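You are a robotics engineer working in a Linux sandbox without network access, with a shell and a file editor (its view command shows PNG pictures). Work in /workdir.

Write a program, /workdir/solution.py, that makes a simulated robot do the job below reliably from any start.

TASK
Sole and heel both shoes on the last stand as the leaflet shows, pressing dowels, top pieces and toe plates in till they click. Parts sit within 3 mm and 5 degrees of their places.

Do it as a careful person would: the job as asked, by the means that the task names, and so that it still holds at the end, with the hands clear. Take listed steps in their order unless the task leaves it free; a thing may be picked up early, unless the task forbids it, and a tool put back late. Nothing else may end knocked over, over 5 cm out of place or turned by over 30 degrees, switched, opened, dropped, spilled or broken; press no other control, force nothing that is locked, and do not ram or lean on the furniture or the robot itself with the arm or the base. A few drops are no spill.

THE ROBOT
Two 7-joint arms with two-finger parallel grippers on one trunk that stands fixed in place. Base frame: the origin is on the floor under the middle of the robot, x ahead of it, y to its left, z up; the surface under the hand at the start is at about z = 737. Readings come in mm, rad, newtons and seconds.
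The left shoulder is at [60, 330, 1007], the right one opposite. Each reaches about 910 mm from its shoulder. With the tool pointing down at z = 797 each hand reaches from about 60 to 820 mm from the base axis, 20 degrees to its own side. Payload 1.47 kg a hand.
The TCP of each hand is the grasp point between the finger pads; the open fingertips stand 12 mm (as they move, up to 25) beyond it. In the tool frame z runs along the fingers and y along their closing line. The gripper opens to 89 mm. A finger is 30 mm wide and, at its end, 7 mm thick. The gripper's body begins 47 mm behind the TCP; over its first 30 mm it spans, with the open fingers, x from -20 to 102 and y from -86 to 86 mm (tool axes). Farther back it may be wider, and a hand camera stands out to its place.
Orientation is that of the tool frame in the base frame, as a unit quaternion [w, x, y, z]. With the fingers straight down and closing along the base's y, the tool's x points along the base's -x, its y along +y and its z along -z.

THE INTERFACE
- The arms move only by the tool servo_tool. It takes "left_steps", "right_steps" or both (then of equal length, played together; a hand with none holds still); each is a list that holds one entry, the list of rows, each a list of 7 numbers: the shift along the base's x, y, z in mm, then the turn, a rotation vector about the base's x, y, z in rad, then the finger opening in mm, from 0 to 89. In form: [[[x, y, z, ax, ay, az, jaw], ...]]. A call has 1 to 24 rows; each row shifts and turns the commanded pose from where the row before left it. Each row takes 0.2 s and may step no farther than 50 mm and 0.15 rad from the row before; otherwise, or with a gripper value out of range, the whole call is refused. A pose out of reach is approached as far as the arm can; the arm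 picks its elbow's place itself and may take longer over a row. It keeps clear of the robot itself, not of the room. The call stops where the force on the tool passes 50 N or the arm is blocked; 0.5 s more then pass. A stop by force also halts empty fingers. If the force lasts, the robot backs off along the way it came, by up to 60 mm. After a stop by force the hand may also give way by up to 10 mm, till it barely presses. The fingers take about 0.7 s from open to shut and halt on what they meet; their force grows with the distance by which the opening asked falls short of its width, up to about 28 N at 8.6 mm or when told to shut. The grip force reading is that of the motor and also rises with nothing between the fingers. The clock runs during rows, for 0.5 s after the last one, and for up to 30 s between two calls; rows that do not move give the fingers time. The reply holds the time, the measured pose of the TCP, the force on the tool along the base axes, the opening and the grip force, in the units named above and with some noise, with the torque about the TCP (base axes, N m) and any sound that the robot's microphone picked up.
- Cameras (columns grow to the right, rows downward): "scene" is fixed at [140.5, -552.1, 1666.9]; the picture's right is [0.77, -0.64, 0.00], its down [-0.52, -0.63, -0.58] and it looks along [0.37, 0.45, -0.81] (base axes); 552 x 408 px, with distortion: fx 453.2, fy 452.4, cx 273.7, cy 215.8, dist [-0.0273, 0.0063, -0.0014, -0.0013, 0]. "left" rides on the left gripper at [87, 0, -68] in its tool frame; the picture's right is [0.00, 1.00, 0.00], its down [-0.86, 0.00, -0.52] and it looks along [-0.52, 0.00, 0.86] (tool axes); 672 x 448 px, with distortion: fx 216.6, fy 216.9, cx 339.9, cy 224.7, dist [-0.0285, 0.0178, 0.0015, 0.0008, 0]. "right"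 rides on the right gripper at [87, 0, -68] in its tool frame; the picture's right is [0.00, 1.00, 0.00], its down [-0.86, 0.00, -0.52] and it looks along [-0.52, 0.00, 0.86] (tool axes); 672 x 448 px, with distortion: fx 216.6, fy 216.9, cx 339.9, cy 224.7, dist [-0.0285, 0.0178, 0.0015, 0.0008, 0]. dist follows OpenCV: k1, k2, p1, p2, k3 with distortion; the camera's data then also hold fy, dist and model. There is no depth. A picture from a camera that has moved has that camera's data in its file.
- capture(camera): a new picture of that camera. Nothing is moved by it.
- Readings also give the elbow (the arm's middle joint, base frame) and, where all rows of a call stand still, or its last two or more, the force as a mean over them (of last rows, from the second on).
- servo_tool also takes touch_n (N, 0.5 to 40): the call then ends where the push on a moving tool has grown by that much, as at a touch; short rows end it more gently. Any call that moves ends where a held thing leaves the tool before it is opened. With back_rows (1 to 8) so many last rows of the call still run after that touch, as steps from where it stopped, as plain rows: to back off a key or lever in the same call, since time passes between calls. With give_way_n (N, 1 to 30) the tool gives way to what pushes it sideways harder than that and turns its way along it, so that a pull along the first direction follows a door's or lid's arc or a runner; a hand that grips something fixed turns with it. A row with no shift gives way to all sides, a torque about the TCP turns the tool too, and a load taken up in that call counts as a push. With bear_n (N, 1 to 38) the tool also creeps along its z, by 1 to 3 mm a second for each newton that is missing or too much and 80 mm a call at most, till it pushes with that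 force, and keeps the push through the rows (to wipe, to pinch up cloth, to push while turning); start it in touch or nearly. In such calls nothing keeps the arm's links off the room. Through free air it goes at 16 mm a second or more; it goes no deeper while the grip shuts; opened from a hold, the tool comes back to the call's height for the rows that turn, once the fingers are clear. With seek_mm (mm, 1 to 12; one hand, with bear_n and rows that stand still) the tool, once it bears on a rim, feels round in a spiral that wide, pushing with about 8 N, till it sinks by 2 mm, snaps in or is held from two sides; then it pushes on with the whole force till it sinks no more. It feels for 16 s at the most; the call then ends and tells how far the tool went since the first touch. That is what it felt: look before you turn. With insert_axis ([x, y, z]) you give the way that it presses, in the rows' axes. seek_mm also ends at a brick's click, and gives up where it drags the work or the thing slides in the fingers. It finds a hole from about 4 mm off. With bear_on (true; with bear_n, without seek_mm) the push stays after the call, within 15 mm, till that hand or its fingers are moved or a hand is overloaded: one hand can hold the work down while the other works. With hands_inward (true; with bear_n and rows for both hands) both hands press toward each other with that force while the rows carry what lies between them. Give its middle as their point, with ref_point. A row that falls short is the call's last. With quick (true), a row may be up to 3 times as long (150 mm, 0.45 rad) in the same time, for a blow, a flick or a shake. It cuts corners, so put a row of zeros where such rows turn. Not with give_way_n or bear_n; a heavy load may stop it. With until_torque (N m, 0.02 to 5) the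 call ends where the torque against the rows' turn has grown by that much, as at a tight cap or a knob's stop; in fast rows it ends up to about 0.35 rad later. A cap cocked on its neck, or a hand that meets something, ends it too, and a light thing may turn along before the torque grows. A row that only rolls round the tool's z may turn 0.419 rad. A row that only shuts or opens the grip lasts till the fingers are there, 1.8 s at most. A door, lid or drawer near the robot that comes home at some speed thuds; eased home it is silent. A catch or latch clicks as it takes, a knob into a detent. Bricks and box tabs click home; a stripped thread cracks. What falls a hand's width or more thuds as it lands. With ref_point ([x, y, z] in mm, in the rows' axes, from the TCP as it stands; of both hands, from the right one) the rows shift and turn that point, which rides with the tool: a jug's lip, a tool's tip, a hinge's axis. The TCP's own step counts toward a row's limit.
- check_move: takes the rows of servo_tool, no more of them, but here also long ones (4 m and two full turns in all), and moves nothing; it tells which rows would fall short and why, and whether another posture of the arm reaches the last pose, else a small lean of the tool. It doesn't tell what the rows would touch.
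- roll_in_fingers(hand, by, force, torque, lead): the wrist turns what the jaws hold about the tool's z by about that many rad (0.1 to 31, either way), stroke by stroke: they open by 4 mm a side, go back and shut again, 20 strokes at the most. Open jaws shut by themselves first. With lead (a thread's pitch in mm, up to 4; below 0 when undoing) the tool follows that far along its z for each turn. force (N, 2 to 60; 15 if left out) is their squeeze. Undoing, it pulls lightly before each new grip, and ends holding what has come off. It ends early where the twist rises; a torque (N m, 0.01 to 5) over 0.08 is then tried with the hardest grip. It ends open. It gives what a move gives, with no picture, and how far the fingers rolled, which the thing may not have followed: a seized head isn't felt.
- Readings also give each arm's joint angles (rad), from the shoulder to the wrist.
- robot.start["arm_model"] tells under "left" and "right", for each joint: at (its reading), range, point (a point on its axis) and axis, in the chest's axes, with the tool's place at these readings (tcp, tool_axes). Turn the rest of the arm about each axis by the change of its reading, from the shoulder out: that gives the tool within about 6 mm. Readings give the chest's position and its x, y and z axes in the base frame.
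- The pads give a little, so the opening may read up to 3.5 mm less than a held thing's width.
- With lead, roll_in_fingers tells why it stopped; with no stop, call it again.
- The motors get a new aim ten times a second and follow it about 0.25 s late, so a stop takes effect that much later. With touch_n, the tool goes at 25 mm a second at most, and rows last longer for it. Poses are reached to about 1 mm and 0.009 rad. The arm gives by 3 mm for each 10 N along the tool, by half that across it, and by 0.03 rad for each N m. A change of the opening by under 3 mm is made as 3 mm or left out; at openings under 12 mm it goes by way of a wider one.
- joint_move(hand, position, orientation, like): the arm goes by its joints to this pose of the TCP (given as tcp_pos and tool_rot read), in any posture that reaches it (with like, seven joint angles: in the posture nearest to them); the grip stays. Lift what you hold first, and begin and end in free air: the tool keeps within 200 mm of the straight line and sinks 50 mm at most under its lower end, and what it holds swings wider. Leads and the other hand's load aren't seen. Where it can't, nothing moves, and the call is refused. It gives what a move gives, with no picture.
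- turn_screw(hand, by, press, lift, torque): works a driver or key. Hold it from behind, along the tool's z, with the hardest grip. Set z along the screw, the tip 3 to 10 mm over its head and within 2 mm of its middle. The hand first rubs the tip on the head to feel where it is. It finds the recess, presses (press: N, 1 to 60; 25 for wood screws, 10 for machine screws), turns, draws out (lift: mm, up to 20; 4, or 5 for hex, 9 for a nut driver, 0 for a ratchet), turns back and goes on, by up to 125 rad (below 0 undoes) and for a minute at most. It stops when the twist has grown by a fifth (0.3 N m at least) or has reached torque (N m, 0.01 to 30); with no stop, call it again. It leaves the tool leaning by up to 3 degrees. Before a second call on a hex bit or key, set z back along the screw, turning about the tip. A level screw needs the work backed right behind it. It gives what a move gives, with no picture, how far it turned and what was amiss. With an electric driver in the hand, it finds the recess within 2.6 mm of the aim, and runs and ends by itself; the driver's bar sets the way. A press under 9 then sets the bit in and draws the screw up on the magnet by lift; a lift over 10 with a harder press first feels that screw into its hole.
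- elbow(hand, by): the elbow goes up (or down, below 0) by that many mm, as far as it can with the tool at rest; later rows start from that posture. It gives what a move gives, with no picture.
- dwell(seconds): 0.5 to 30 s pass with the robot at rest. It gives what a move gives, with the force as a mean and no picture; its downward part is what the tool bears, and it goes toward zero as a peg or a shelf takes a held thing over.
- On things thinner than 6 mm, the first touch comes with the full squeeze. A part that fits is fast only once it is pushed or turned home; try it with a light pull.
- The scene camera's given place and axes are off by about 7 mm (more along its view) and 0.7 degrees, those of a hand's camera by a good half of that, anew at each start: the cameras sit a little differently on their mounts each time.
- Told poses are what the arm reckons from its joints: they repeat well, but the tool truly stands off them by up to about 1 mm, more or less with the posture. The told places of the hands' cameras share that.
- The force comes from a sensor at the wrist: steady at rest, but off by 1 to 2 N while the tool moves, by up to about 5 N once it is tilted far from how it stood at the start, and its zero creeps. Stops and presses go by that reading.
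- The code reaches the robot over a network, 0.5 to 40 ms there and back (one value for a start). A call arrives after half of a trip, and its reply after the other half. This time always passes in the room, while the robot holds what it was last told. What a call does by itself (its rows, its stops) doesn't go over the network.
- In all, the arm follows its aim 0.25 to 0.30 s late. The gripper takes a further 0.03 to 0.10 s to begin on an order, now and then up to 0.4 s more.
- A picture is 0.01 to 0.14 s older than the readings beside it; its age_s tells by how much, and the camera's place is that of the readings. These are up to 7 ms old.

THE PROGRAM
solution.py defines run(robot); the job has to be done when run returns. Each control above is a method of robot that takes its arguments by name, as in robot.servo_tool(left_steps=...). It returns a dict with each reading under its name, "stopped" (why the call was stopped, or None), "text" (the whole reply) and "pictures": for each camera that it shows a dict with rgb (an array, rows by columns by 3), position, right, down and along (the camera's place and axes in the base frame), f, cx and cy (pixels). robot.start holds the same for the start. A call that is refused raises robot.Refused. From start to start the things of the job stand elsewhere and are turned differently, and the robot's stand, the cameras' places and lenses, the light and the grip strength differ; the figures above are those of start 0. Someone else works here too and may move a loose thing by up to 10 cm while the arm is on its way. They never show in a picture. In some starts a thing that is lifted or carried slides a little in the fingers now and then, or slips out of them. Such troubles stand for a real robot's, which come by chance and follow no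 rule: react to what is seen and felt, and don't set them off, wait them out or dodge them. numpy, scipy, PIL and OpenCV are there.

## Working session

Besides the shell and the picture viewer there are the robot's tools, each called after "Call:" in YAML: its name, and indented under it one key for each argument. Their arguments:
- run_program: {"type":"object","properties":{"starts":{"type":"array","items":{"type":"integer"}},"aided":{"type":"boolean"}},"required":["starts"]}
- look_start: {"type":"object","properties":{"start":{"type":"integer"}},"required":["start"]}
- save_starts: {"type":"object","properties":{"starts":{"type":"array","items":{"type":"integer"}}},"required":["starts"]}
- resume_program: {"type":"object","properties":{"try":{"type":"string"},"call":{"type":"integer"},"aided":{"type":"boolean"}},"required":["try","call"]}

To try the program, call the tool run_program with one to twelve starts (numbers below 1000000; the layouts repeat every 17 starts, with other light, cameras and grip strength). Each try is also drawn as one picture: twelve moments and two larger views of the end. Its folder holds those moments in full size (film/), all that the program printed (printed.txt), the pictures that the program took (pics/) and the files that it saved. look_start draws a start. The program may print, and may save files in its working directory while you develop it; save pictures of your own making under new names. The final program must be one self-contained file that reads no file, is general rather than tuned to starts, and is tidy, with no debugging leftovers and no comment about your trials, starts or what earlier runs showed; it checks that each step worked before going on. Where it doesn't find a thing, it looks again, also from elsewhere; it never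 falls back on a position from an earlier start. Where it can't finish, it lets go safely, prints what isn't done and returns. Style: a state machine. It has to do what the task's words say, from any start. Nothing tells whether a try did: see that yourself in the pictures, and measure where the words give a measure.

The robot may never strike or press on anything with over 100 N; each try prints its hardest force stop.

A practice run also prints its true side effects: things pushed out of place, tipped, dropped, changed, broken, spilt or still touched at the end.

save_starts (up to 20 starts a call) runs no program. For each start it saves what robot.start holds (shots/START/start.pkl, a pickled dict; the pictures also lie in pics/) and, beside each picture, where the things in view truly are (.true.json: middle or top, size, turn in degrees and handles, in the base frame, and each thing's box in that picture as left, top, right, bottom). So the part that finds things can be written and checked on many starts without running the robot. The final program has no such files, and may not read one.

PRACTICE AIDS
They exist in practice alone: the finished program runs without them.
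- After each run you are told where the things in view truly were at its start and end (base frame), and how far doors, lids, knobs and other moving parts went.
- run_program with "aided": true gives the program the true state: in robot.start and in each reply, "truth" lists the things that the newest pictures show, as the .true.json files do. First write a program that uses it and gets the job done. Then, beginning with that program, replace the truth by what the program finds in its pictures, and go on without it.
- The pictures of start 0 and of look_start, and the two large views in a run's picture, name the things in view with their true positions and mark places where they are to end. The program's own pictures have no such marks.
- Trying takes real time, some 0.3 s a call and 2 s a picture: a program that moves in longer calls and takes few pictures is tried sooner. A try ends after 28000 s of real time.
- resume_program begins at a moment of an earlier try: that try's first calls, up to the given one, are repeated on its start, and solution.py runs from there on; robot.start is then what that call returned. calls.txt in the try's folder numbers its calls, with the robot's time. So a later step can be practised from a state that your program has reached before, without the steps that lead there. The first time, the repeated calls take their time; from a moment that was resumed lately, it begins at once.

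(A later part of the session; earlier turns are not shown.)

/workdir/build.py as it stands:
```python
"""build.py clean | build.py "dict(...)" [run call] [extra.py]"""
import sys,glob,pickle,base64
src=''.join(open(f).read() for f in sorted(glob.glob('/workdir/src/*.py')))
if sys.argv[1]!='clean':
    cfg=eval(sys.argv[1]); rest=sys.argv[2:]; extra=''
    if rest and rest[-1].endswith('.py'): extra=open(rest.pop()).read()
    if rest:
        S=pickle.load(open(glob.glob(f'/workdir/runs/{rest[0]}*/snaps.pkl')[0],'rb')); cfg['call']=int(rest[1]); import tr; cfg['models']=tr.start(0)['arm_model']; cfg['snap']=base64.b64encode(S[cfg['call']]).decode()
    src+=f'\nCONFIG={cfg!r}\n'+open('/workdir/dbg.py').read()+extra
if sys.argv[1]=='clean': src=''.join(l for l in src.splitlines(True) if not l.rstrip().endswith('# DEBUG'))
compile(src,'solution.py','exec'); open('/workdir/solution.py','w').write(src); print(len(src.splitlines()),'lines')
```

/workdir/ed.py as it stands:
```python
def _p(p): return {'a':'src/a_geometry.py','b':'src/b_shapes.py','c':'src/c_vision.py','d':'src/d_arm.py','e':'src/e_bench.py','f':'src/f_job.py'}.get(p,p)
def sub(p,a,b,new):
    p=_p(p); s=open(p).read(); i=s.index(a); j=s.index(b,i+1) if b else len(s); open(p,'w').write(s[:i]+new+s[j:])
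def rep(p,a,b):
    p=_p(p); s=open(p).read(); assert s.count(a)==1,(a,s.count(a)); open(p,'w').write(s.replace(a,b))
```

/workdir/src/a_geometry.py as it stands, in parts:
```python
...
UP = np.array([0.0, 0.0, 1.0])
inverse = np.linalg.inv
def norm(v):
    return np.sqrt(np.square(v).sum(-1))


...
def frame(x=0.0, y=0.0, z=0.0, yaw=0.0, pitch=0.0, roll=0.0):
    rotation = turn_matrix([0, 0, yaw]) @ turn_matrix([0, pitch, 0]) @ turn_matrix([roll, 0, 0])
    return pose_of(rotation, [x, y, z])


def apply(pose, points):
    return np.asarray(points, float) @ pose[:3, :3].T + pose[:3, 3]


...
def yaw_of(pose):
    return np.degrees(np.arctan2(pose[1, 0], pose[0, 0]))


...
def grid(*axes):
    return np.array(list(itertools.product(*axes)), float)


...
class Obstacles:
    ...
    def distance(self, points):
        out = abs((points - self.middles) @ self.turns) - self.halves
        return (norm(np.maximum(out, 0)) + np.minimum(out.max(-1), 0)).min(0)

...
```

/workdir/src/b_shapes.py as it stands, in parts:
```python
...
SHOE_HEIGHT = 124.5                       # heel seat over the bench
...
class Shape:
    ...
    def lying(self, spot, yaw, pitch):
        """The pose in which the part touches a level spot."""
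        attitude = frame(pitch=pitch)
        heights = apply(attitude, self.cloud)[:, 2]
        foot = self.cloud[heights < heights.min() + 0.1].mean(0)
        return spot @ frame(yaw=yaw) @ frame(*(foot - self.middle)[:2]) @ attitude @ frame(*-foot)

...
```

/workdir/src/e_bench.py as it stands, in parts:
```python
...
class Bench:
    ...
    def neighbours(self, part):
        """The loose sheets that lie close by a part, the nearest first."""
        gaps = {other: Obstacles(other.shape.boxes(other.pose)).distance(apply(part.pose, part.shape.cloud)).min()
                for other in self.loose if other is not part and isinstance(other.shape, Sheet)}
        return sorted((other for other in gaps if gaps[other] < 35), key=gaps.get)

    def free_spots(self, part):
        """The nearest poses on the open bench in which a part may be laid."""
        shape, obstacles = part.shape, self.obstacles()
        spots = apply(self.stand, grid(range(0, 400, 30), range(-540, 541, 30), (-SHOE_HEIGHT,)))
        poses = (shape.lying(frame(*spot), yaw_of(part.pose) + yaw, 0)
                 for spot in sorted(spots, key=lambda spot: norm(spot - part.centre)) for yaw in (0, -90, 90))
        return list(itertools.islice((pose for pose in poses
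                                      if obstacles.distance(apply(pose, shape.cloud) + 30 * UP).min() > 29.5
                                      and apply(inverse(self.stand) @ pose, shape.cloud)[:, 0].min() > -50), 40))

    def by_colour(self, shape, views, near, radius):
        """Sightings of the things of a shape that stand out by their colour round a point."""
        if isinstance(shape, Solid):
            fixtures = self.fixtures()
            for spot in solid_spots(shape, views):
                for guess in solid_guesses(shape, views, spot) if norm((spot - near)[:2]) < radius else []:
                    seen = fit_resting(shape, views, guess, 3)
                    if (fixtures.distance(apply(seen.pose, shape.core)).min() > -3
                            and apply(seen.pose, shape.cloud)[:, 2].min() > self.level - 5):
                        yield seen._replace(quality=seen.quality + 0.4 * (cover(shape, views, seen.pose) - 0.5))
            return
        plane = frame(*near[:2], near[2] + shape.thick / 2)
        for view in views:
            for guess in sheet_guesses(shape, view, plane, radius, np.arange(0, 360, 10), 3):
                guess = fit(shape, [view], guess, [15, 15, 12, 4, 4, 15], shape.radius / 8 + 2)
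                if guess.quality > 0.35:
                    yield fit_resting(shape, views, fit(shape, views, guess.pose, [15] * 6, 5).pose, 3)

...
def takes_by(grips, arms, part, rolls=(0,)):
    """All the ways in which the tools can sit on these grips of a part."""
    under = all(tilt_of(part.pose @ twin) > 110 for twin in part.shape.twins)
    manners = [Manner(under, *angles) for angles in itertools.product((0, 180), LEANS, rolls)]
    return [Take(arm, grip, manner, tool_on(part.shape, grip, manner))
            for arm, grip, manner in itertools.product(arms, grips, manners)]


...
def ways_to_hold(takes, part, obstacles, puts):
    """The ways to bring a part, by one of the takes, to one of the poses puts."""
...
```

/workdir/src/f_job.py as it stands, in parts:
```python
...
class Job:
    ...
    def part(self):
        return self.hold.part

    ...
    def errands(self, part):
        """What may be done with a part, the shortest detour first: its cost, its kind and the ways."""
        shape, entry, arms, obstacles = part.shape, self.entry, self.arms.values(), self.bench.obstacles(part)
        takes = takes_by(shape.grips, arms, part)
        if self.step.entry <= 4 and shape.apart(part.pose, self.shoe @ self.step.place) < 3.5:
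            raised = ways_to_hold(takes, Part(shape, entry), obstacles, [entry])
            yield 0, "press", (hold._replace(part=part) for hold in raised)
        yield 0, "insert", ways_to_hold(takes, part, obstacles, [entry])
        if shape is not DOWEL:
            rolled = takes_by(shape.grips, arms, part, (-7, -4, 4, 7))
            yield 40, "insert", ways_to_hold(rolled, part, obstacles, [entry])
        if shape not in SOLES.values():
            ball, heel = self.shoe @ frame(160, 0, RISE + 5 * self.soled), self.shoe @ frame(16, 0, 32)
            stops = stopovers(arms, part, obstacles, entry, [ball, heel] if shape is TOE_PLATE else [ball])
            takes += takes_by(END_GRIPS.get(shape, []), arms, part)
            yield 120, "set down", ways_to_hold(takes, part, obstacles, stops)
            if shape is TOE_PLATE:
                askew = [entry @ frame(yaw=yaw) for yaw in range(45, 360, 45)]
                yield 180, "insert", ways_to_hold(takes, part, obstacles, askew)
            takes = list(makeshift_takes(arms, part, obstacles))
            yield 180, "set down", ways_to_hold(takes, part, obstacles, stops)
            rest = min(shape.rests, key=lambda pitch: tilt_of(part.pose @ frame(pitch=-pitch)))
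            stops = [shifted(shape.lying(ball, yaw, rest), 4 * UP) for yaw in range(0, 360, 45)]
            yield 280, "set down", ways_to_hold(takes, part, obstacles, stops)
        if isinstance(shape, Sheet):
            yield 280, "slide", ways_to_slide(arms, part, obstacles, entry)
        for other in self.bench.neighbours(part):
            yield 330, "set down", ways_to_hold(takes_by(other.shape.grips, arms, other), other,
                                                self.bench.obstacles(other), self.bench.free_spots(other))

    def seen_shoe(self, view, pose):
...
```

```bash
cd /workdir && cat src/d_arm.py; cat dbg.py
```

```text
# ---------------------------------------------------------------- the arms

DOWN = frame(roll=180)                    # the fingers point down and the camera is ahead of them
CAMERA = np.array([87.0, 0.0, -68.0])     # in the tool's axes
UPPER_ARM, FOREARM, WRIST_OFFSET, HAND_LENGTH = 297.7, 351.2, 76.0, 247.0
FOREARM_KINK = np.radians(12.75)
ELBOW_RADIUS = 150.0
FULL_STRETCH = 644.0
EASY_POSTURE = [0.0, -0.5, 0.0, 2.1, 0.0, 1.4, 0.0]
WIDE_OPEN = 89.0
PUSHES = (14, 26, 38, 42, 45, 48, 48)
GIVE = (0.25, 0.7)                        # how far each newton on the tool moves it outward and up

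# How an arm stands: stretch is from shoulder to wrist, bend and twist are the angles of the last
# two joints, and berth is how much nearer the robot would let it come to the other arm at rest.
Posture = namedtuple("Posture", "elbow wrist stretch bend twist berth")


class Setback(Exception):
    """A step did not work out and has to be taken up afresh."""


@functools.lru_cache(maxsize=None)
def hand_balls(opening):
    """Balls (x, y, z, radius) in the tool's axes that cover the fingers, gripper and camera."""
    half, tip = opening / 2, tip_reach(opening)
    side = np.r_[grid((-15, 15), (half, half + 7), (tip,), (0,)),
                 grid((-13, -6, 0, 6, 13), (half + 2, half + 5.5), (tip - 2, tip - 9), (2,)),
                 grid((-10, 0, 10), (half + 5.5,), (tip - 20, tip - 32), (6,)),
                 grid((-8, 8), (half + 10,), (tip - 49,), (12,)),
                 grid((-9, 9), (half + 24, half + 37.5), (tip - 65,), (9,)),
                 grid((-5, 5), (half + 27,), (tip - 82,), (13,)),
                 grid((-17, 17), (12, 38), (-54,), (12,)),
                 [(0, 24, -72, 30), (0, 16, -98, 33), (0, 10, -125, 36), (0, 42, -160, 13),
                  (86, 8, -84, 22), (-43, 6, -92, 19), (-43, 6, -108, 19)]]
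    middle = np.r_[[(55, 0, -108, 15)], grid((0,), (0,), np.arange(-250, -149, 25), (40,))]
    return np.r_[side, side * [1, -1, 1, 1], middle]


@functools.lru_cache(maxsize=4096)
def posture_at(tool, shoulder, rest):
    """How an arm stands, with its elbow up, to bring the tool to a pose (given as bytes)."""
    axis, tcp = (tool := np.frombuffer(tool).reshape(4, 4))[:3, 2:].T
    wrist = flange = tcp - HAND_LENGTH * axis
    ahead = unit((flange - shoulder) * [1, 1, 0])
    for _ in range(3):
        wrist = flange - WRIST_OFFSET * ahead
        stretch, along = norm(wrist - shoulder), unit(wrist - shoulder)
        cosine = np.clip((UPPER_ARM ** 2 - FOREARM ** 2 + stretch ** 2) / (2 * stretch * UPPER_ARM), -1, 1)
        over = unit(UP - along[2] * along)
        elbow = shoulder + UPPER_ARM * (cosine * along + np.sqrt(1 - cosine ** 2) * over)
        fall = np.arctan2((elbow - wrist) @ over, (wrist - elbow) @ along) + FOREARM_KINK
        forearm = np.cos(fall) * along - np.sin(fall) * over
        ahead = unit(forearm - (forearm @ axis) * axis)
    under = -np.sin(fall) * along - np.cos(fall) * over
    downward = unit(axis - (axis @ forearm) * forearm) @ under
    bend = angle_between(forearm, axis) * np.interp(downward, (-0.8, 0.4), (0, 1))
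    twist = np.degrees(np.arctan2(-ahead @ tool[:3, 1], ahead @ tool[:3, 0]))
    other_arm = np.array([[shoulder], [rest + 80 * UP], [rest + 230 * UP]]) * [1, -1, 1]
    return Posture(elbow, wrist, stretch, bend, twist, norm(other_arm - [wrist, tcp - 150 * axis]).min() - 235)


class Link:
    """The robot, with its latest readings and the clicks heard so far."""

    def __init__(self, robot):
        self.robot, self.readings, self.clicks = robot, robot.start, 0

    def call(self, control, **arguments):
        try:
            reply = getattr(self.robot, control)(**arguments)
        except self.robot.Refused as refusal:
            raise Setback(refusal) from refusal
        self.clicks += any(sound in str(reply.get("heard")) for sound in ("snap", "click"))
        self.readings = {**self.readings, **reply}
        return reply


class Arm:
    """One arm with its gripper and camera."""

    def __init__(self, link, side):
        self.link, self.side = link, side
        start = link.robot.start
        self.model, self.chest = start["arm_model"][side], frame(*start["chest position"])
        self.shoulder = apply(self.chest, self.model["point"][0])
        self.rest = shifted(DOWN, self.shoulder + [310, -110 * MIRROR[side], 20])
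        self.grey = bench_tone(start["pictures"][side]["rgb"])
        self.jaw = WIDE_OPEN
        self.aim = self.tool              # where the rows sent so far have led the tool
        self.load = 0                     # how hard the tool was last told to push
        self.fix = np.eye(4)
        self.stand = None                 # the stand's pose as this arm reckons it
        self.room = None                  # the walls and the bench, once they are known

    def reading(self, name):
        return np.array(self.link.readings[f"{self.side}_{name}"], float)

    @property
    def tool(self):
        rotation = Rotation.from_quat(np.roll(self.reading("tool_rot"), -1)).as_matrix()
        return pose_of(rotation, self.reading("tcp_pos"))

    @property
    def opening(self):
        return float(self.reading("opening"))

    @property
    def joints(self):
        return np.degrees(self.reading("joint angles"))

    def chain(self, joints):
        """The places and axes of the joints at these angles, and the TCP's place."""
        pose, places, axes = self.chest, [], []
        for angle, place, axis in zip(joints - np.degrees(self.model["at"]), self.model["point"], self.model["axis"]):
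            places.append(apply(pose, place))
            axes.append(pose[:3, :3] @ axis)
            pose = turned(pose, angle * axes[-1], places[-1])
        return np.array(places), np.array(axes), apply(pose, self.model["tcp"])

    def elbow_drift(self, joints):
        """How far the elbow has swung out to a side, as a share of what is safe."""
        elbow, wrist = self.chain(joints)[0][3:5]
        aside = abs((elbow - self.shoulder) @ unit(np.cross(UP, wrist - self.shoulder)))
        gap = self.room.distance(elbow[None])[0] - ELBOW_RADIUS if self.room else 30
        return max(aside / 90, min(aside / 25, 1 - gap / 90))

    def safe_rows(self, path):
        """How many of the poses the arm can follow, with the least motion, before its elbow drifts too far."""
        joints = self.joints
        for count, (a, b) in enumerate(zip([self.aim] + path, path)):
            places, axes, tcp = self.chain(joints)
            slopes = np.c_[np.radians(np.cross(axes, tcp - places)), axes].T
            joints = joints + np.linalg.pinv(slopes) @ np.r_[(b - a)[:3, 3], turn_vector(b @ inverse(a))]
            if count > 1 and self.elbow_drift(joints) > 1:
                return count
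        return len(path)

    def posture(self, tool):
        return posture_at(tool.tobytes(), tuple(self.shoulder), tuple(self.rest[:3, 3]))

    def twist(self, tool):
        return self.posture(tool).twist

    def strain(self, tool):
        """How awkward a pose is for the arm; infinite where it is out of reach."""
        _, _, stretch, bend, twist, berth = self.posture(tool)
        if not 205 < stretch < FULL_STRETCH or abs(twist) > 160 or bend < 18 or berth < 12:
            return np.inf
        return (max(0, stretch - 625, 8 * (stretch - 637), 0.2 * (260 - stretch))
                + max(0.03 * abs(twist), 0.4 * (abs(twist) - 105)) + max(0, 30 - bend))

    def leeway(self, tool):
        """How far a pose is from those at which the wrist flips over or the robot meets itself."""
        posture = self.posture(tool)
        return min(posture.bend - 6, posture.stretch - 190, posture.berth)

    def outward(self, tool):
        return unit((tool[:3, 3] - self.shoulder) * [1, 1, 0])

    def within_reach(self, tool):
        """The pose, drawn toward the shoulder as far as it must be."""
        return shifted(tool, -1.1 * max(0, self.posture(tool).stretch - FULL_STRETCH + 3) * self.outward(tool))

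    def balls(self, tool, opening):
        """The middles and radii of balls that cover the hand and the forearm."""
        hand, posture = hand_balls(round(opening)), self.posture(tool)
        forearm = np.linspace(posture.wrist, posture.elbow, 5)
        return np.r_[apply(tool, hand[:, :3]), forearm], np.r_[hand[:, 3], [60] * 4, ELBOW_RADIUS]

    def sweep(self, start, goal):
        """Poses from start to goal along which the last joint stays within its range."""
        joint = MIRROR[self.side] * self.joints[-1]
        twists = joint + (self.twist(start) - joint + 180) % 360 - 180, self.twist(goal)
        count = int(max(norm(goal[:3, 3] - start[:3, 3]) / 40, abs(twists[1] - twists[0]) / 15)) + 1
        poses = []
        for share in np.arange(1, count) / count:
            pose = turned(start, share * swing(start[:3, 2], goal[:3, 2]), start[:3, 3])
            pose = self.within_reach(shifted(pose, share * (goal[:3, 3] - start[:3, 3])))
            poses.append(pose @ frame(yaw=np.interp(share, (0, 1), twists) - self.twist(pose)))
        return poses + [goal]

    def move(self, poses, step=32.0, rest=0, **options):
        """Take the tool through the poses and let it rest; gives the reason if it was stopped."""
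        path = [self.aim]
        for a, b in zip(path + poses, poses):
            count = int(max(norm(b[:3, 3] - a[:3, 3]) / step, norm(turn_vector(b @ inverse(a))) / 7.5)) + 1
            path += [blend(a, b, (i + 1) / count) for i in range(count)]
        path = path[1:] + path[-1:] * rest
        while path:
            count = self.safe_rows(path[:24]) if step > 30 else 24
            leg, path = path[:count], path[count:]
            rows = [np.r_[b[:3, 3] - a[:3, 3], np.radians(turn_vector(b @ inverse(a))), self.jaw].tolist()
                    for a, b in zip([self.aim] + leg, leg)]
            reply = self.link.call("servo_tool", **{self.side + "_steps": [rows]}, **options)
            self.aim = leg[-1]
            if reply["stopped"] or "bear_n" in options or "out of reach" in reply["text"]:
                self.aim = self.tool
                return reply["stopped"] or ("the arm fell short" if path else None)
            if path and step > 30:
                self.raise_elbow()
        return None

    def miss(self, goal):
        """How far the fingertips are from where they would be at the goal."""
        tips = grid((-15, 15), (-15, 15), (20,))
        return norm(apply(self.tool, tips) - apply(goal, tips)).mean()

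    def settle(self, goal, **options):
        """Lower the tool to a pose close by, again and again till it stands there exactly."""
        for _ in range(5):
            self.aim = blend(self.aim, self.tool, 0.6)
            stopped = self.move([shifted(goal, 2.5 * UP), goal], step=5, rest=1, **options)
            if stopped or self.miss(goal) < 0.5:
                return stopped
        return None

    def bear(self, force):
        """Push straight down on what the tool touches, giving way to all sides."""
        self.load = force
        if force <= 38:
            return self.move([], rest=10, bear_n=force, give_way_n=1, insert_axis=[0, 0, -1])
        excess = self.reading("contact_force") - force * UP
        return self.move([shifted(self.aim, 0.5 * excess)], step=1.0, rest=2)

    def push_till_click(self):
        """Push harder and harder; give up where the fingertips slip off."""
        start = self.tool
        for force in PUSHES:
            if self.link.clicks or self.miss(start) > 11 or self.bear(force):
                return

    def draw_back(self, height):
        """Raise the tool, and take back in the same row what the arm has given under a push."""
        tool = self.tool
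        self.aim = shifted(tool, -self.load * (GIVE[0] * self.outward(tool) + GIVE[1] * UP))
        self.move([self.within_reach(shifted(tool, height * UP))], step=49.9 if self.load > 3 else 10, rest=1)
        self.aim, self.load = self.tool, 0

    def grip(self, width):
        self.jaw = max(width - 12, 0.0)
        self.move([], rest=5)

    def let_go(self, opening):
        """Ease the grip off before the fingers move, so that the part doesn't spring."""
        openings = [*np.arange(max(self.jaw + 4, 12), opening - 3, 4.0), opening, opening]
        self.link.call("servo_tool", **{self.side + "_steps": [[[0.0] * 6 + [float(o)] for o in openings]]})
        self.jaw = opening

    def raise_elbow(self):
        """Bring the elbow back over the arm where it has swung out to a side."""
        for _ in range(3):
            if self.elbow_drift(self.joints) > 0.6:
                lacking = (self.posture(self.tool).elbow - self.reading("elbow"))[2]
                self.link.call("elbow", hand=self.side, by=float(max(lacking, 0) + 10))

    def unwind(self):
        """Go by the joints to the resting pose, and into an easy posture."""
        orientation = np.roll(Rotation.from_matrix(self.rest[:3, :3]).as_quat(), 1)
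        self.link.call("joint_move", hand=self.side, position=self.rest[:3, 3].tolist(),
                       orientation=orientation.tolist(), like=EASY_POSTURE)

    def view(self, picture, obstacles=None):
        return View(picture, self.fix, self.grey, self.tool, self.opening, obstacles)

    def look(self, obstacles=None):
        return self.view(self.link.call("capture", camera=self.side)["pictures"][self.side], obstacles)




# ================= development only =================
import pickle as _pk, time as _time, os as _os, traceback as _tb, builtins as _bi, io as _io, base64 as _b64, zlib as _zl
np.set_printoptions(precision=2, suppress=True, linewidth=220)
_LOG = open('log.txt', 'w') if not globals().get('OFFLINE') else None
def _log(*a):
    if _LOG: _bi.print(*a, file=_LOG); _LOG.flush()
    else: _bi.print(*a)
def print(*a):
    _log('>>>', *a)
    if _LOG and (CONFIG.get('loud') or CONFIG.get('snap') or 'Traceback' in str(a[0])): _bi.print(*a)
_S = dict(calls=0, pics=0, quiet=0, t0=_time.time(), snap=0)
_SHAPES = {f'{k}': v for k, v in list(globals().items()) if isinstance(v, Shape)}
_SHAPES.update({f'SHOE_{k}': v for k, v in SHOES.items()}); _SHAPES.update({f'SOLE_{k}': v for k, v in SOLES.items()}); _SHAPES.update({f'CORK_{k}': v for k, v in CORKS.items()})
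def _ps(p): return f'{p[:3,3]} yaw {yaw_of(p):.1f} tilt {tilt_of(p):.1f}'
def _elb(h):
    a = _S.get('job') and _S['job'].arms[h]
    if not a: return ''
    p = a.posture(a.tool); al = unit(p.wrist - a.shoulder); e = a.reading('elbow') - a.shoulder; e = e - (e @ al) * al; up = unit(UP - al[2] * al)
    return f'E{np.degrees(np.arctan2(e @ np.cross(up, al), e @ up)) * MIRROR[h]:.0f}/{norm(a.reading("elbow") - p.elbow):.0f}/{p.stretch:.0f}'
_call = Link.call
def _call2(self, control, **a):
    r = _call(self, control, **a); _S['calls'] += 1
    if control == 'capture':
        _S['pics'] += 1
        if 'truth' in r: _S['truth'] = r['truth']
        return r
    h = a.get('hand') or ('left' if 'left_steps' in a else 'right')
    rows = a.get(h + '_steps', [[]])[0]
    ex = {k: v for k, v in r.items() if not (k.startswith('left_') or k.startswith('right_') or 'joints allow' in k or k in ('stopped', 'text', 'clock', 'chest position', 'chest axes', 'pictures', 'truth'))}
    _log(f'   #{_S["calls"]} t{r["clock"]:.0f} {h[0]} {control if control!="servo_tool" else len(rows)}', np.sum(rows, 0)[:3] if rows else '', f'j{rows[-1][6]:.0f}' if rows else '',
         {k: v for k, v in a.items() if 'steps' not in k and k != 'insert_axis'} or '', '->', r[h + '_tcp_pos'], 'F', r[h + '_contact_force'], 'o', r[h + '_opening'], 'g', r[h + '_grip_force'],
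         'q567', np.degrees(r[h + '_joint angles']).round(), _elb(h), (r['stopped'] or '')[:70], ex or '')
    return r
Link.call = _call2
_view = Arm.view
def _view2(self, picture, obstacles=None):
    v = _view(self, picture, obstacles); v.n = _S['pics']
    if _LOG:
        p = {k: x for k, x in picture.items() if k != 'rgb'}; p['png'] = cv2.imencode('.png', np.ascontiguousarray(picture['rgb'][:, :, ::-1]))[1]
        _pk.dump(dict(picture=p, fix=self.fix, grey=self.grey, tool=self.tool, opening=self.opening, obstacles=obstacles and obstacles.__dict__, truth=_S.get('truth')), open(f'view_{v.n:03d}.pkl', 'wb'))
        _log(f'   view {v.n} {self.side}')
    return v
Arm.view = _view2
_fit = fit
_FITS = []
def fit(shape, views, guess, slack, *a, **k):
    s = _fit(shape, views, guess, slack, *a, **k)
    if not _S['quiet']:
        _log(f'  fit {shape.name} v{[v.n for v in views]} q{s.quality:.2f} s{s.seen:.2f} {_ps(s.pose)} d', shape.centre(s.pose) - shape.centre(guess), turn_vector(s.pose @ inverse(guess)))
        _FITS.append(([k for k, v in _SHAPES.items() if v is shape][0], [v.n for v in views], s.pose))
    return s
_locate = Bench.locate
def _locate2(self, shape, views, *a, **k):
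    _S['quiet'] += 1; t = _time.time()
    try: r = _locate(self, shape, views, *a, **k)
    finally: _S['quiet'] -= 1
    _log(f'  locate {shape.name} v{[v.n for v in views]} {_time.time()-t:.1f}s', *[_ps(p.pose) for p in r])
    for p in r: _FITS.append(([k for k, v in _SHAPES.items() if v is shape][0], [v.n for v in views], p.pose))
    return r
Bench.locate = _locate2
_cal = calibrate
def calibrate(*a):
    f, s = _cal(*a); _log('  calibrate', len(a[0]), f[:3, 3], turn_vector(f), _ps(s), a[3]); return f, s
class _P(_pk.Pickler):
    def persistent_id(s, o):
        if isinstance(o, Shape): return ('shape', [k for k, v in _SHAPES.items() if v is o][0])
        if isinstance(o, Link): return ('link', '')
        if isinstance(o, View): return ('none', '')
        if isinstance(o, type) and globals().get(o.__name__) is o: return ('class', o.__name__)
class _OldHold:
    def __new__(c, *a): return object.__new__(c)
def _unpickle(data, link):
    class U(_pk.Unpickler):
        def persistent_load(s, p): return dict(shape=_SHAPES.get(p[1]), link=link, none=None)[p[0]] if p[0] != 'class' else _OldHold if p[1] == 'Hold' and CONFIG.get('old') else globals()[p[1]]
    return U(_io.BytesIO(data)).load()
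def _wrap(name):
    f = getattr(Job, name)
    def g(self):
        _S['job'] = self
        _log(f'== {name} [{20-len(self.steps)}]', self.steps and f'{self.step.shape.name} {self.step.side}', f'call {_S["calls"]} real {_time.time()-_S["t0"]:.0f}')
        if _LOG and name in ('find', 'plan', 'align', 'insert', 'press', 'inspect', 'recover', 'search', 'grasp', 'finish'):
            b = _io.BytesIO(); _P(b).dump((name, self.__dict__)); _SNAPS.setdefault(_S['calls'], _zl.compress(b.getvalue()))
        if name == 'find' and (20 - len(self.steps) >= CONFIG.get('stop', 99) or _S['calls'] > CONFIG.get('cap', 850)): return None
        if name == 'find' and 20 - len(self.steps) in CONFIG.get('skip', ()):
            self.steps.pop(0); return self.find if self.steps else self.finish
        if name in CONFIG.get('hook', {}): return globals()[CONFIG['hook'][name]](self, f)
        if name == 'approach':
            h = self.hold; _log(f'  plan {h.arm.side} cost {h.cost:.0f} w{h.grip.width} {tuple(h.manner)} pick {_ps(h.pick@h.tool)} put {_ps(h.put@h.tool)}')
            if h.cost > 90 or self.errand != 'insert': print('HOLD', h.arm.side[0], round(h.cost), round(h.grip.width), tuple(map(int, h.manner)), 'via ' + self.errand if self.errand != 'insert' else '')
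        return f(self)
    g.__name__ = name
    setattr(Job, name, g)
_SNAPS = {}
_names = list(Job.__dict__)
for _n in _names[_names.index('find_stand'):]:
    if not _n.startswith('_'): _wrap(_n)
_run = run
def run(robot):
    try:
        if CONFIG.get('snap'):
            link = Link(robot); job = Job.__new__(Job)
            name, job.__dict__ = _unpickle(_zl.decompress(_b64.b64decode(CONFIG['snap'])), link)
            _S['calls'] = CONFIG['call']
            if not hasattr(job, 'failures'):
                job.failures, job.visited, job.place, job.presses, job.hold = [], [], None, 0, None
                for a in job.arms.values(): a.load = 0
                job.bench.leads = [Lead(*l, 180) for l in job.bench.leads]
            if not hasattr(job, 'unsurveyed'): job.unsurveyed = []
            if not hasattr(job, 'wary'): job.wary = False
            for a in job.arms.values():
                if not hasattr(a, 'model'): a.model, a.chest, a.room = CONFIG['models'][a.side], frame(0, 0, 1007), job.bench.fixtures()
                a.rest = shifted(DOWN, a.shoulder + [310, -110 * MIRROR[a.side], 20])
            job.run(getattr(job, CONFIG.get('state', name)))
        else: _run(robot)
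    except Exception:
        print(_tb.format_exc())
    finally:
        _pk.dump(_FITS, open('fits.pkl', 'wb')); _pk.dump(_SNAPS, open('snaps.pkl', 'wb'))
        print(f'calls {_S["calls"]} pics {_S["pics"]} real {_time.time()-_S["t0"]:.0f}')
```

```bash
cd /workdir && python3 - <<'E'
from ed import *
rep('f','''        for other in self.bench.neighbours(part):
            yield 330, "set down", ways_to_hold(takes_by(other.shape.grips, arms, other), other,
                                                self.bench.obstacles(other), self.bench.free_spots(other))
''','''        for rank, other in enumerate(self.bench.neighbours(part)):
            takes, spots = takes_by(other.shape.grips, arms, other), self.bench.free_spots(other, part)
            yield 330 + 50 * rank, "set down", ways_to_hold(takes, other, self.bench.obstacles(other), spots)
''')
sub('e','    def free_spots','    def by_colour','''    def free_spots(self, part, blocked):
        """The nearest poses on the open bench in which a part may be laid, out of another one's way."""

        def free(pose):
            points = apply(pose, shape.cloud)
            return (norm(points - blocked.centre).min() > blocked.shape.radius + 40
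                    and apply(inverse(self.stand), points)[:, 0].min() > -50
                    and obstacles.distance(points + 30 * UP).min() > 29.5)

        shape, obstacles = part.shape, self.obstacles()
        spots = apply(self.stand, grid(range(0, 400, 30), range(-540, 541, 30), (-SHOE_HEIGHT,)))
        poses = (shape.lying(frame(*spot), yaw_of(part.pose) + yaw, 0)
                 for spot in sorted(spots, key=lambda spot: norm(spot - part.centre)) for yaw in (0, -90, 90))
        return list(itertools.islice(filter(free, poses), 40))

''')
E
cat t53.py; cat sm.py; ls runs | tail -5
```

```text
from off import *
import cProfile
run,call=sys.argv[1],int(sys.argv[2])
job=snap(run,call); S=job.bench.stand; print(ps(S))
for part in job.loose(job.step.shape):
    print('part',ps(inverse(S)@part.pose), (inverse(S)@part.pose)[:3,2])
    t=time.time()
    for detour,errand,holds in job.errands(part):
        H=sorted(holds,key=lambda h:h.cost); print(detour,errand,len(H),f'{time.time()-t:.0f}s',*[f'| {h.arm.side[0]} {h.cost:.0f} w{h.grip.width:.0f} {h.part.shape.name[:4]}{apply(inverse(S),h.part.shape.centre(h.put))[:2].round() if detour>300 else ""} {h.grip.at} {tuple(map(int,h.manner))} t{180-tilt_of(h.pick@h.tool):.0f}/{180-tilt_of(h.put@h.tool):.0f}' for h in H[:2]])
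#!/usr/bin/env python3
# sm.py run[/start] [-a]: one line per step; without -a only the steps with something to note
import sys,re,glob
pat=sys.argv[1].replace('/','_start'); ALL='-a' in sys.argv
for d in sorted(glob.glob('/workdir/runs/'+pat) or glob.glob('/workdir/runs/'+pat+'_*'),key=lambda d:int(d.split('start')[-1])):
    steps={}; cur=None; last=''
    for l in open(d+'/log.txt'):
        m=re.match(r'== (\w+) \[(\d+)\] (.*) call (\d+)',l)
        if m:
            cur=steps.setdefault(int(m[2]),[m[3].replace(' right',' R').replace(' left',' L')+' #'+m[4]+':'])
            if m[1] in('search','give_up','put_down','set_aside'): cur.append(m[1].upper()[:6])
        elif l.startswith('>>> calls'): last=l[4:].strip()
        elif l.startswith('>>>') and cur is not None:
            t=re.sub(r'\s+',' ',l[4:].strip()).replace('[ ','[').replace(' ]',']'); t=re.sub(r'^short [a-z ]+','sh ',t); t=re.sub(r'(\d\.\d)\d(?=[ \]])',r'\1',t) if not t.startswith('seen') else t[:10]+re.sub(r'(\d\.\d)\d',r'\1',t[10:])
            t=re.sub(r'stopped in row \d+ \(\w+ hand\): ','',t)
            cur.append(t[:70])
        elif re.match(r'\w+Error',l): cur.append(l.strip())
        elif 'thud' in l: cur.append('THUD')
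    n=int(d.split('start')[-1]); print('#',d.split('/')[-1],f'L{n%17}',last,'steps',max(steps))
    for k,v in steps.items():
        t=' | '.join(v); t=re.sub(r'(SEARCH \| ){2,}',lambda m:f'SEARCHx{m[0].count("S")} | ',t)
        if ALL or re.search(r'SEARCHx|Setback|NOT|GIVE|Error|THUD|seek [^89]|rubbed|slid \[[^\]]*[2-9]\.|HOLD . (1[3-9]|[2-9]\d)\d|via|tight|pressed 0',t): print(' ',k,t[:int(sys.argv[-1]) if sys.argv[-1].isdigit() and len(sys.argv)>2 else 420])
038_start2
038_start3
038_start5
038_start7
038_start9
```

```bash
cd /workdir && ls runs | grep 038; grep -l "no way to take" runs/038*/log.txt; for s in $(ls runs | grep 038); do grep -B3 "no way to take" runs/$s/log.txt | grep "== plan" | head -3 | sed "s/^/$s /"; done
```

```text
038_start0
038_start12
038_start14
038_start2
038_start3
038_start5
038_start7
038_start9
runs/038_start0/log.txt
runs/038_start12/log.txt
runs/038_start14/log.txt
runs/038_start2/log.txt
runs/038_start7/log.txt
038_start0 == plan [1] shank left call 100 real 187
038_start0 == plan [1] shank left call 125 real 380
038_start0 == plan [1] shank left call 140 real 615
038_start12 == plan [2] cork filler left call 274 real 2456
038_start14 == plan [7] dowel left call 490 real 3329
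038_start14 == plan [19] toe plate left call 1332 real 5301
038_start14 == plan [19] toe plate left call 1338 real 5352
038_start2 == plan [7] dowel left call 509 real 2128
038_start2 == plan [7] dowel left call 528 real 2496
038_start2 == plan [7] dowel left call 552 real 2952
038_start7 == plan [19] toe plate left call 1063 real 4977
038_start7 == plan [19] toe plate left call 1069 real 5041
038_start7 == plan [19] toe plate left call 1073 real 5093
```

```bash
cd /workdir && (timeout 500 python3 t53.py 038/12 274 > o1.txt 2>&1 & timeout 500 python3 t53.py 038/0 100 > o2.txt 2>&1; wait); cat o1.txt o2.txt; python3 build.py "dict(cap=1300)"
```

```text
>>> [ 381.19 -112.72  863.15] yaw -3.8 tilt 0.0
>>> part [ 232.14  243.11 -122.9 ] yaw -113.5 tilt 180.0 [ 0.  0. -1.]
>>> 0 insert 0 0s
>>> 40 insert 0 2s
>>> 120 set down 0 7s
>>> 180 set down 0 20s
>>> 280 set down 3 20s | l 372 w52 cork None (0, 0, 0, 0) t29/29 | l 385 w52 cork None (0, 0, 0, 0) t30/30
>>> 280 slide 0 21s
>>> 330 set down 166 28s | l 54 w54 sole[330. 210.] (68, -2.7, np.float64(3.445945945945946)) (0, 0, 8, 0) t3/3 | l 60 w54 sole[330. 240.] (68, -2.7, np.float64(3.445945945945946)) (0, 0, 16, 0) t5/5
>>> [397.22  40.43 859.75] yaw -4.0 tilt 0.0
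>>> part [  72.82 -122.07 -121.34] yaw -0.9 tilt 0.0 [-0.  0.  1.]
>>> 0 insert 0 1s
>>> 40 insert 0 3s
>>> 120 set down 0 15s
>>> 180 set down 0 27s
>>> 280 set down 0 27s
>>> 280 slide 0 29s
>>> 330 set down 58 36s | r 73 w54 sole[ 120. -510.] (68, 2.7, np.float64(3.445945945945946)) (0, 0, 16, 0) t5/5 | r 74 w54 sole[300.   0.] (68, 2.7, np.float64(3.445945945945946)) (0, 0, 8, 0) t3/3
2282 lines
```

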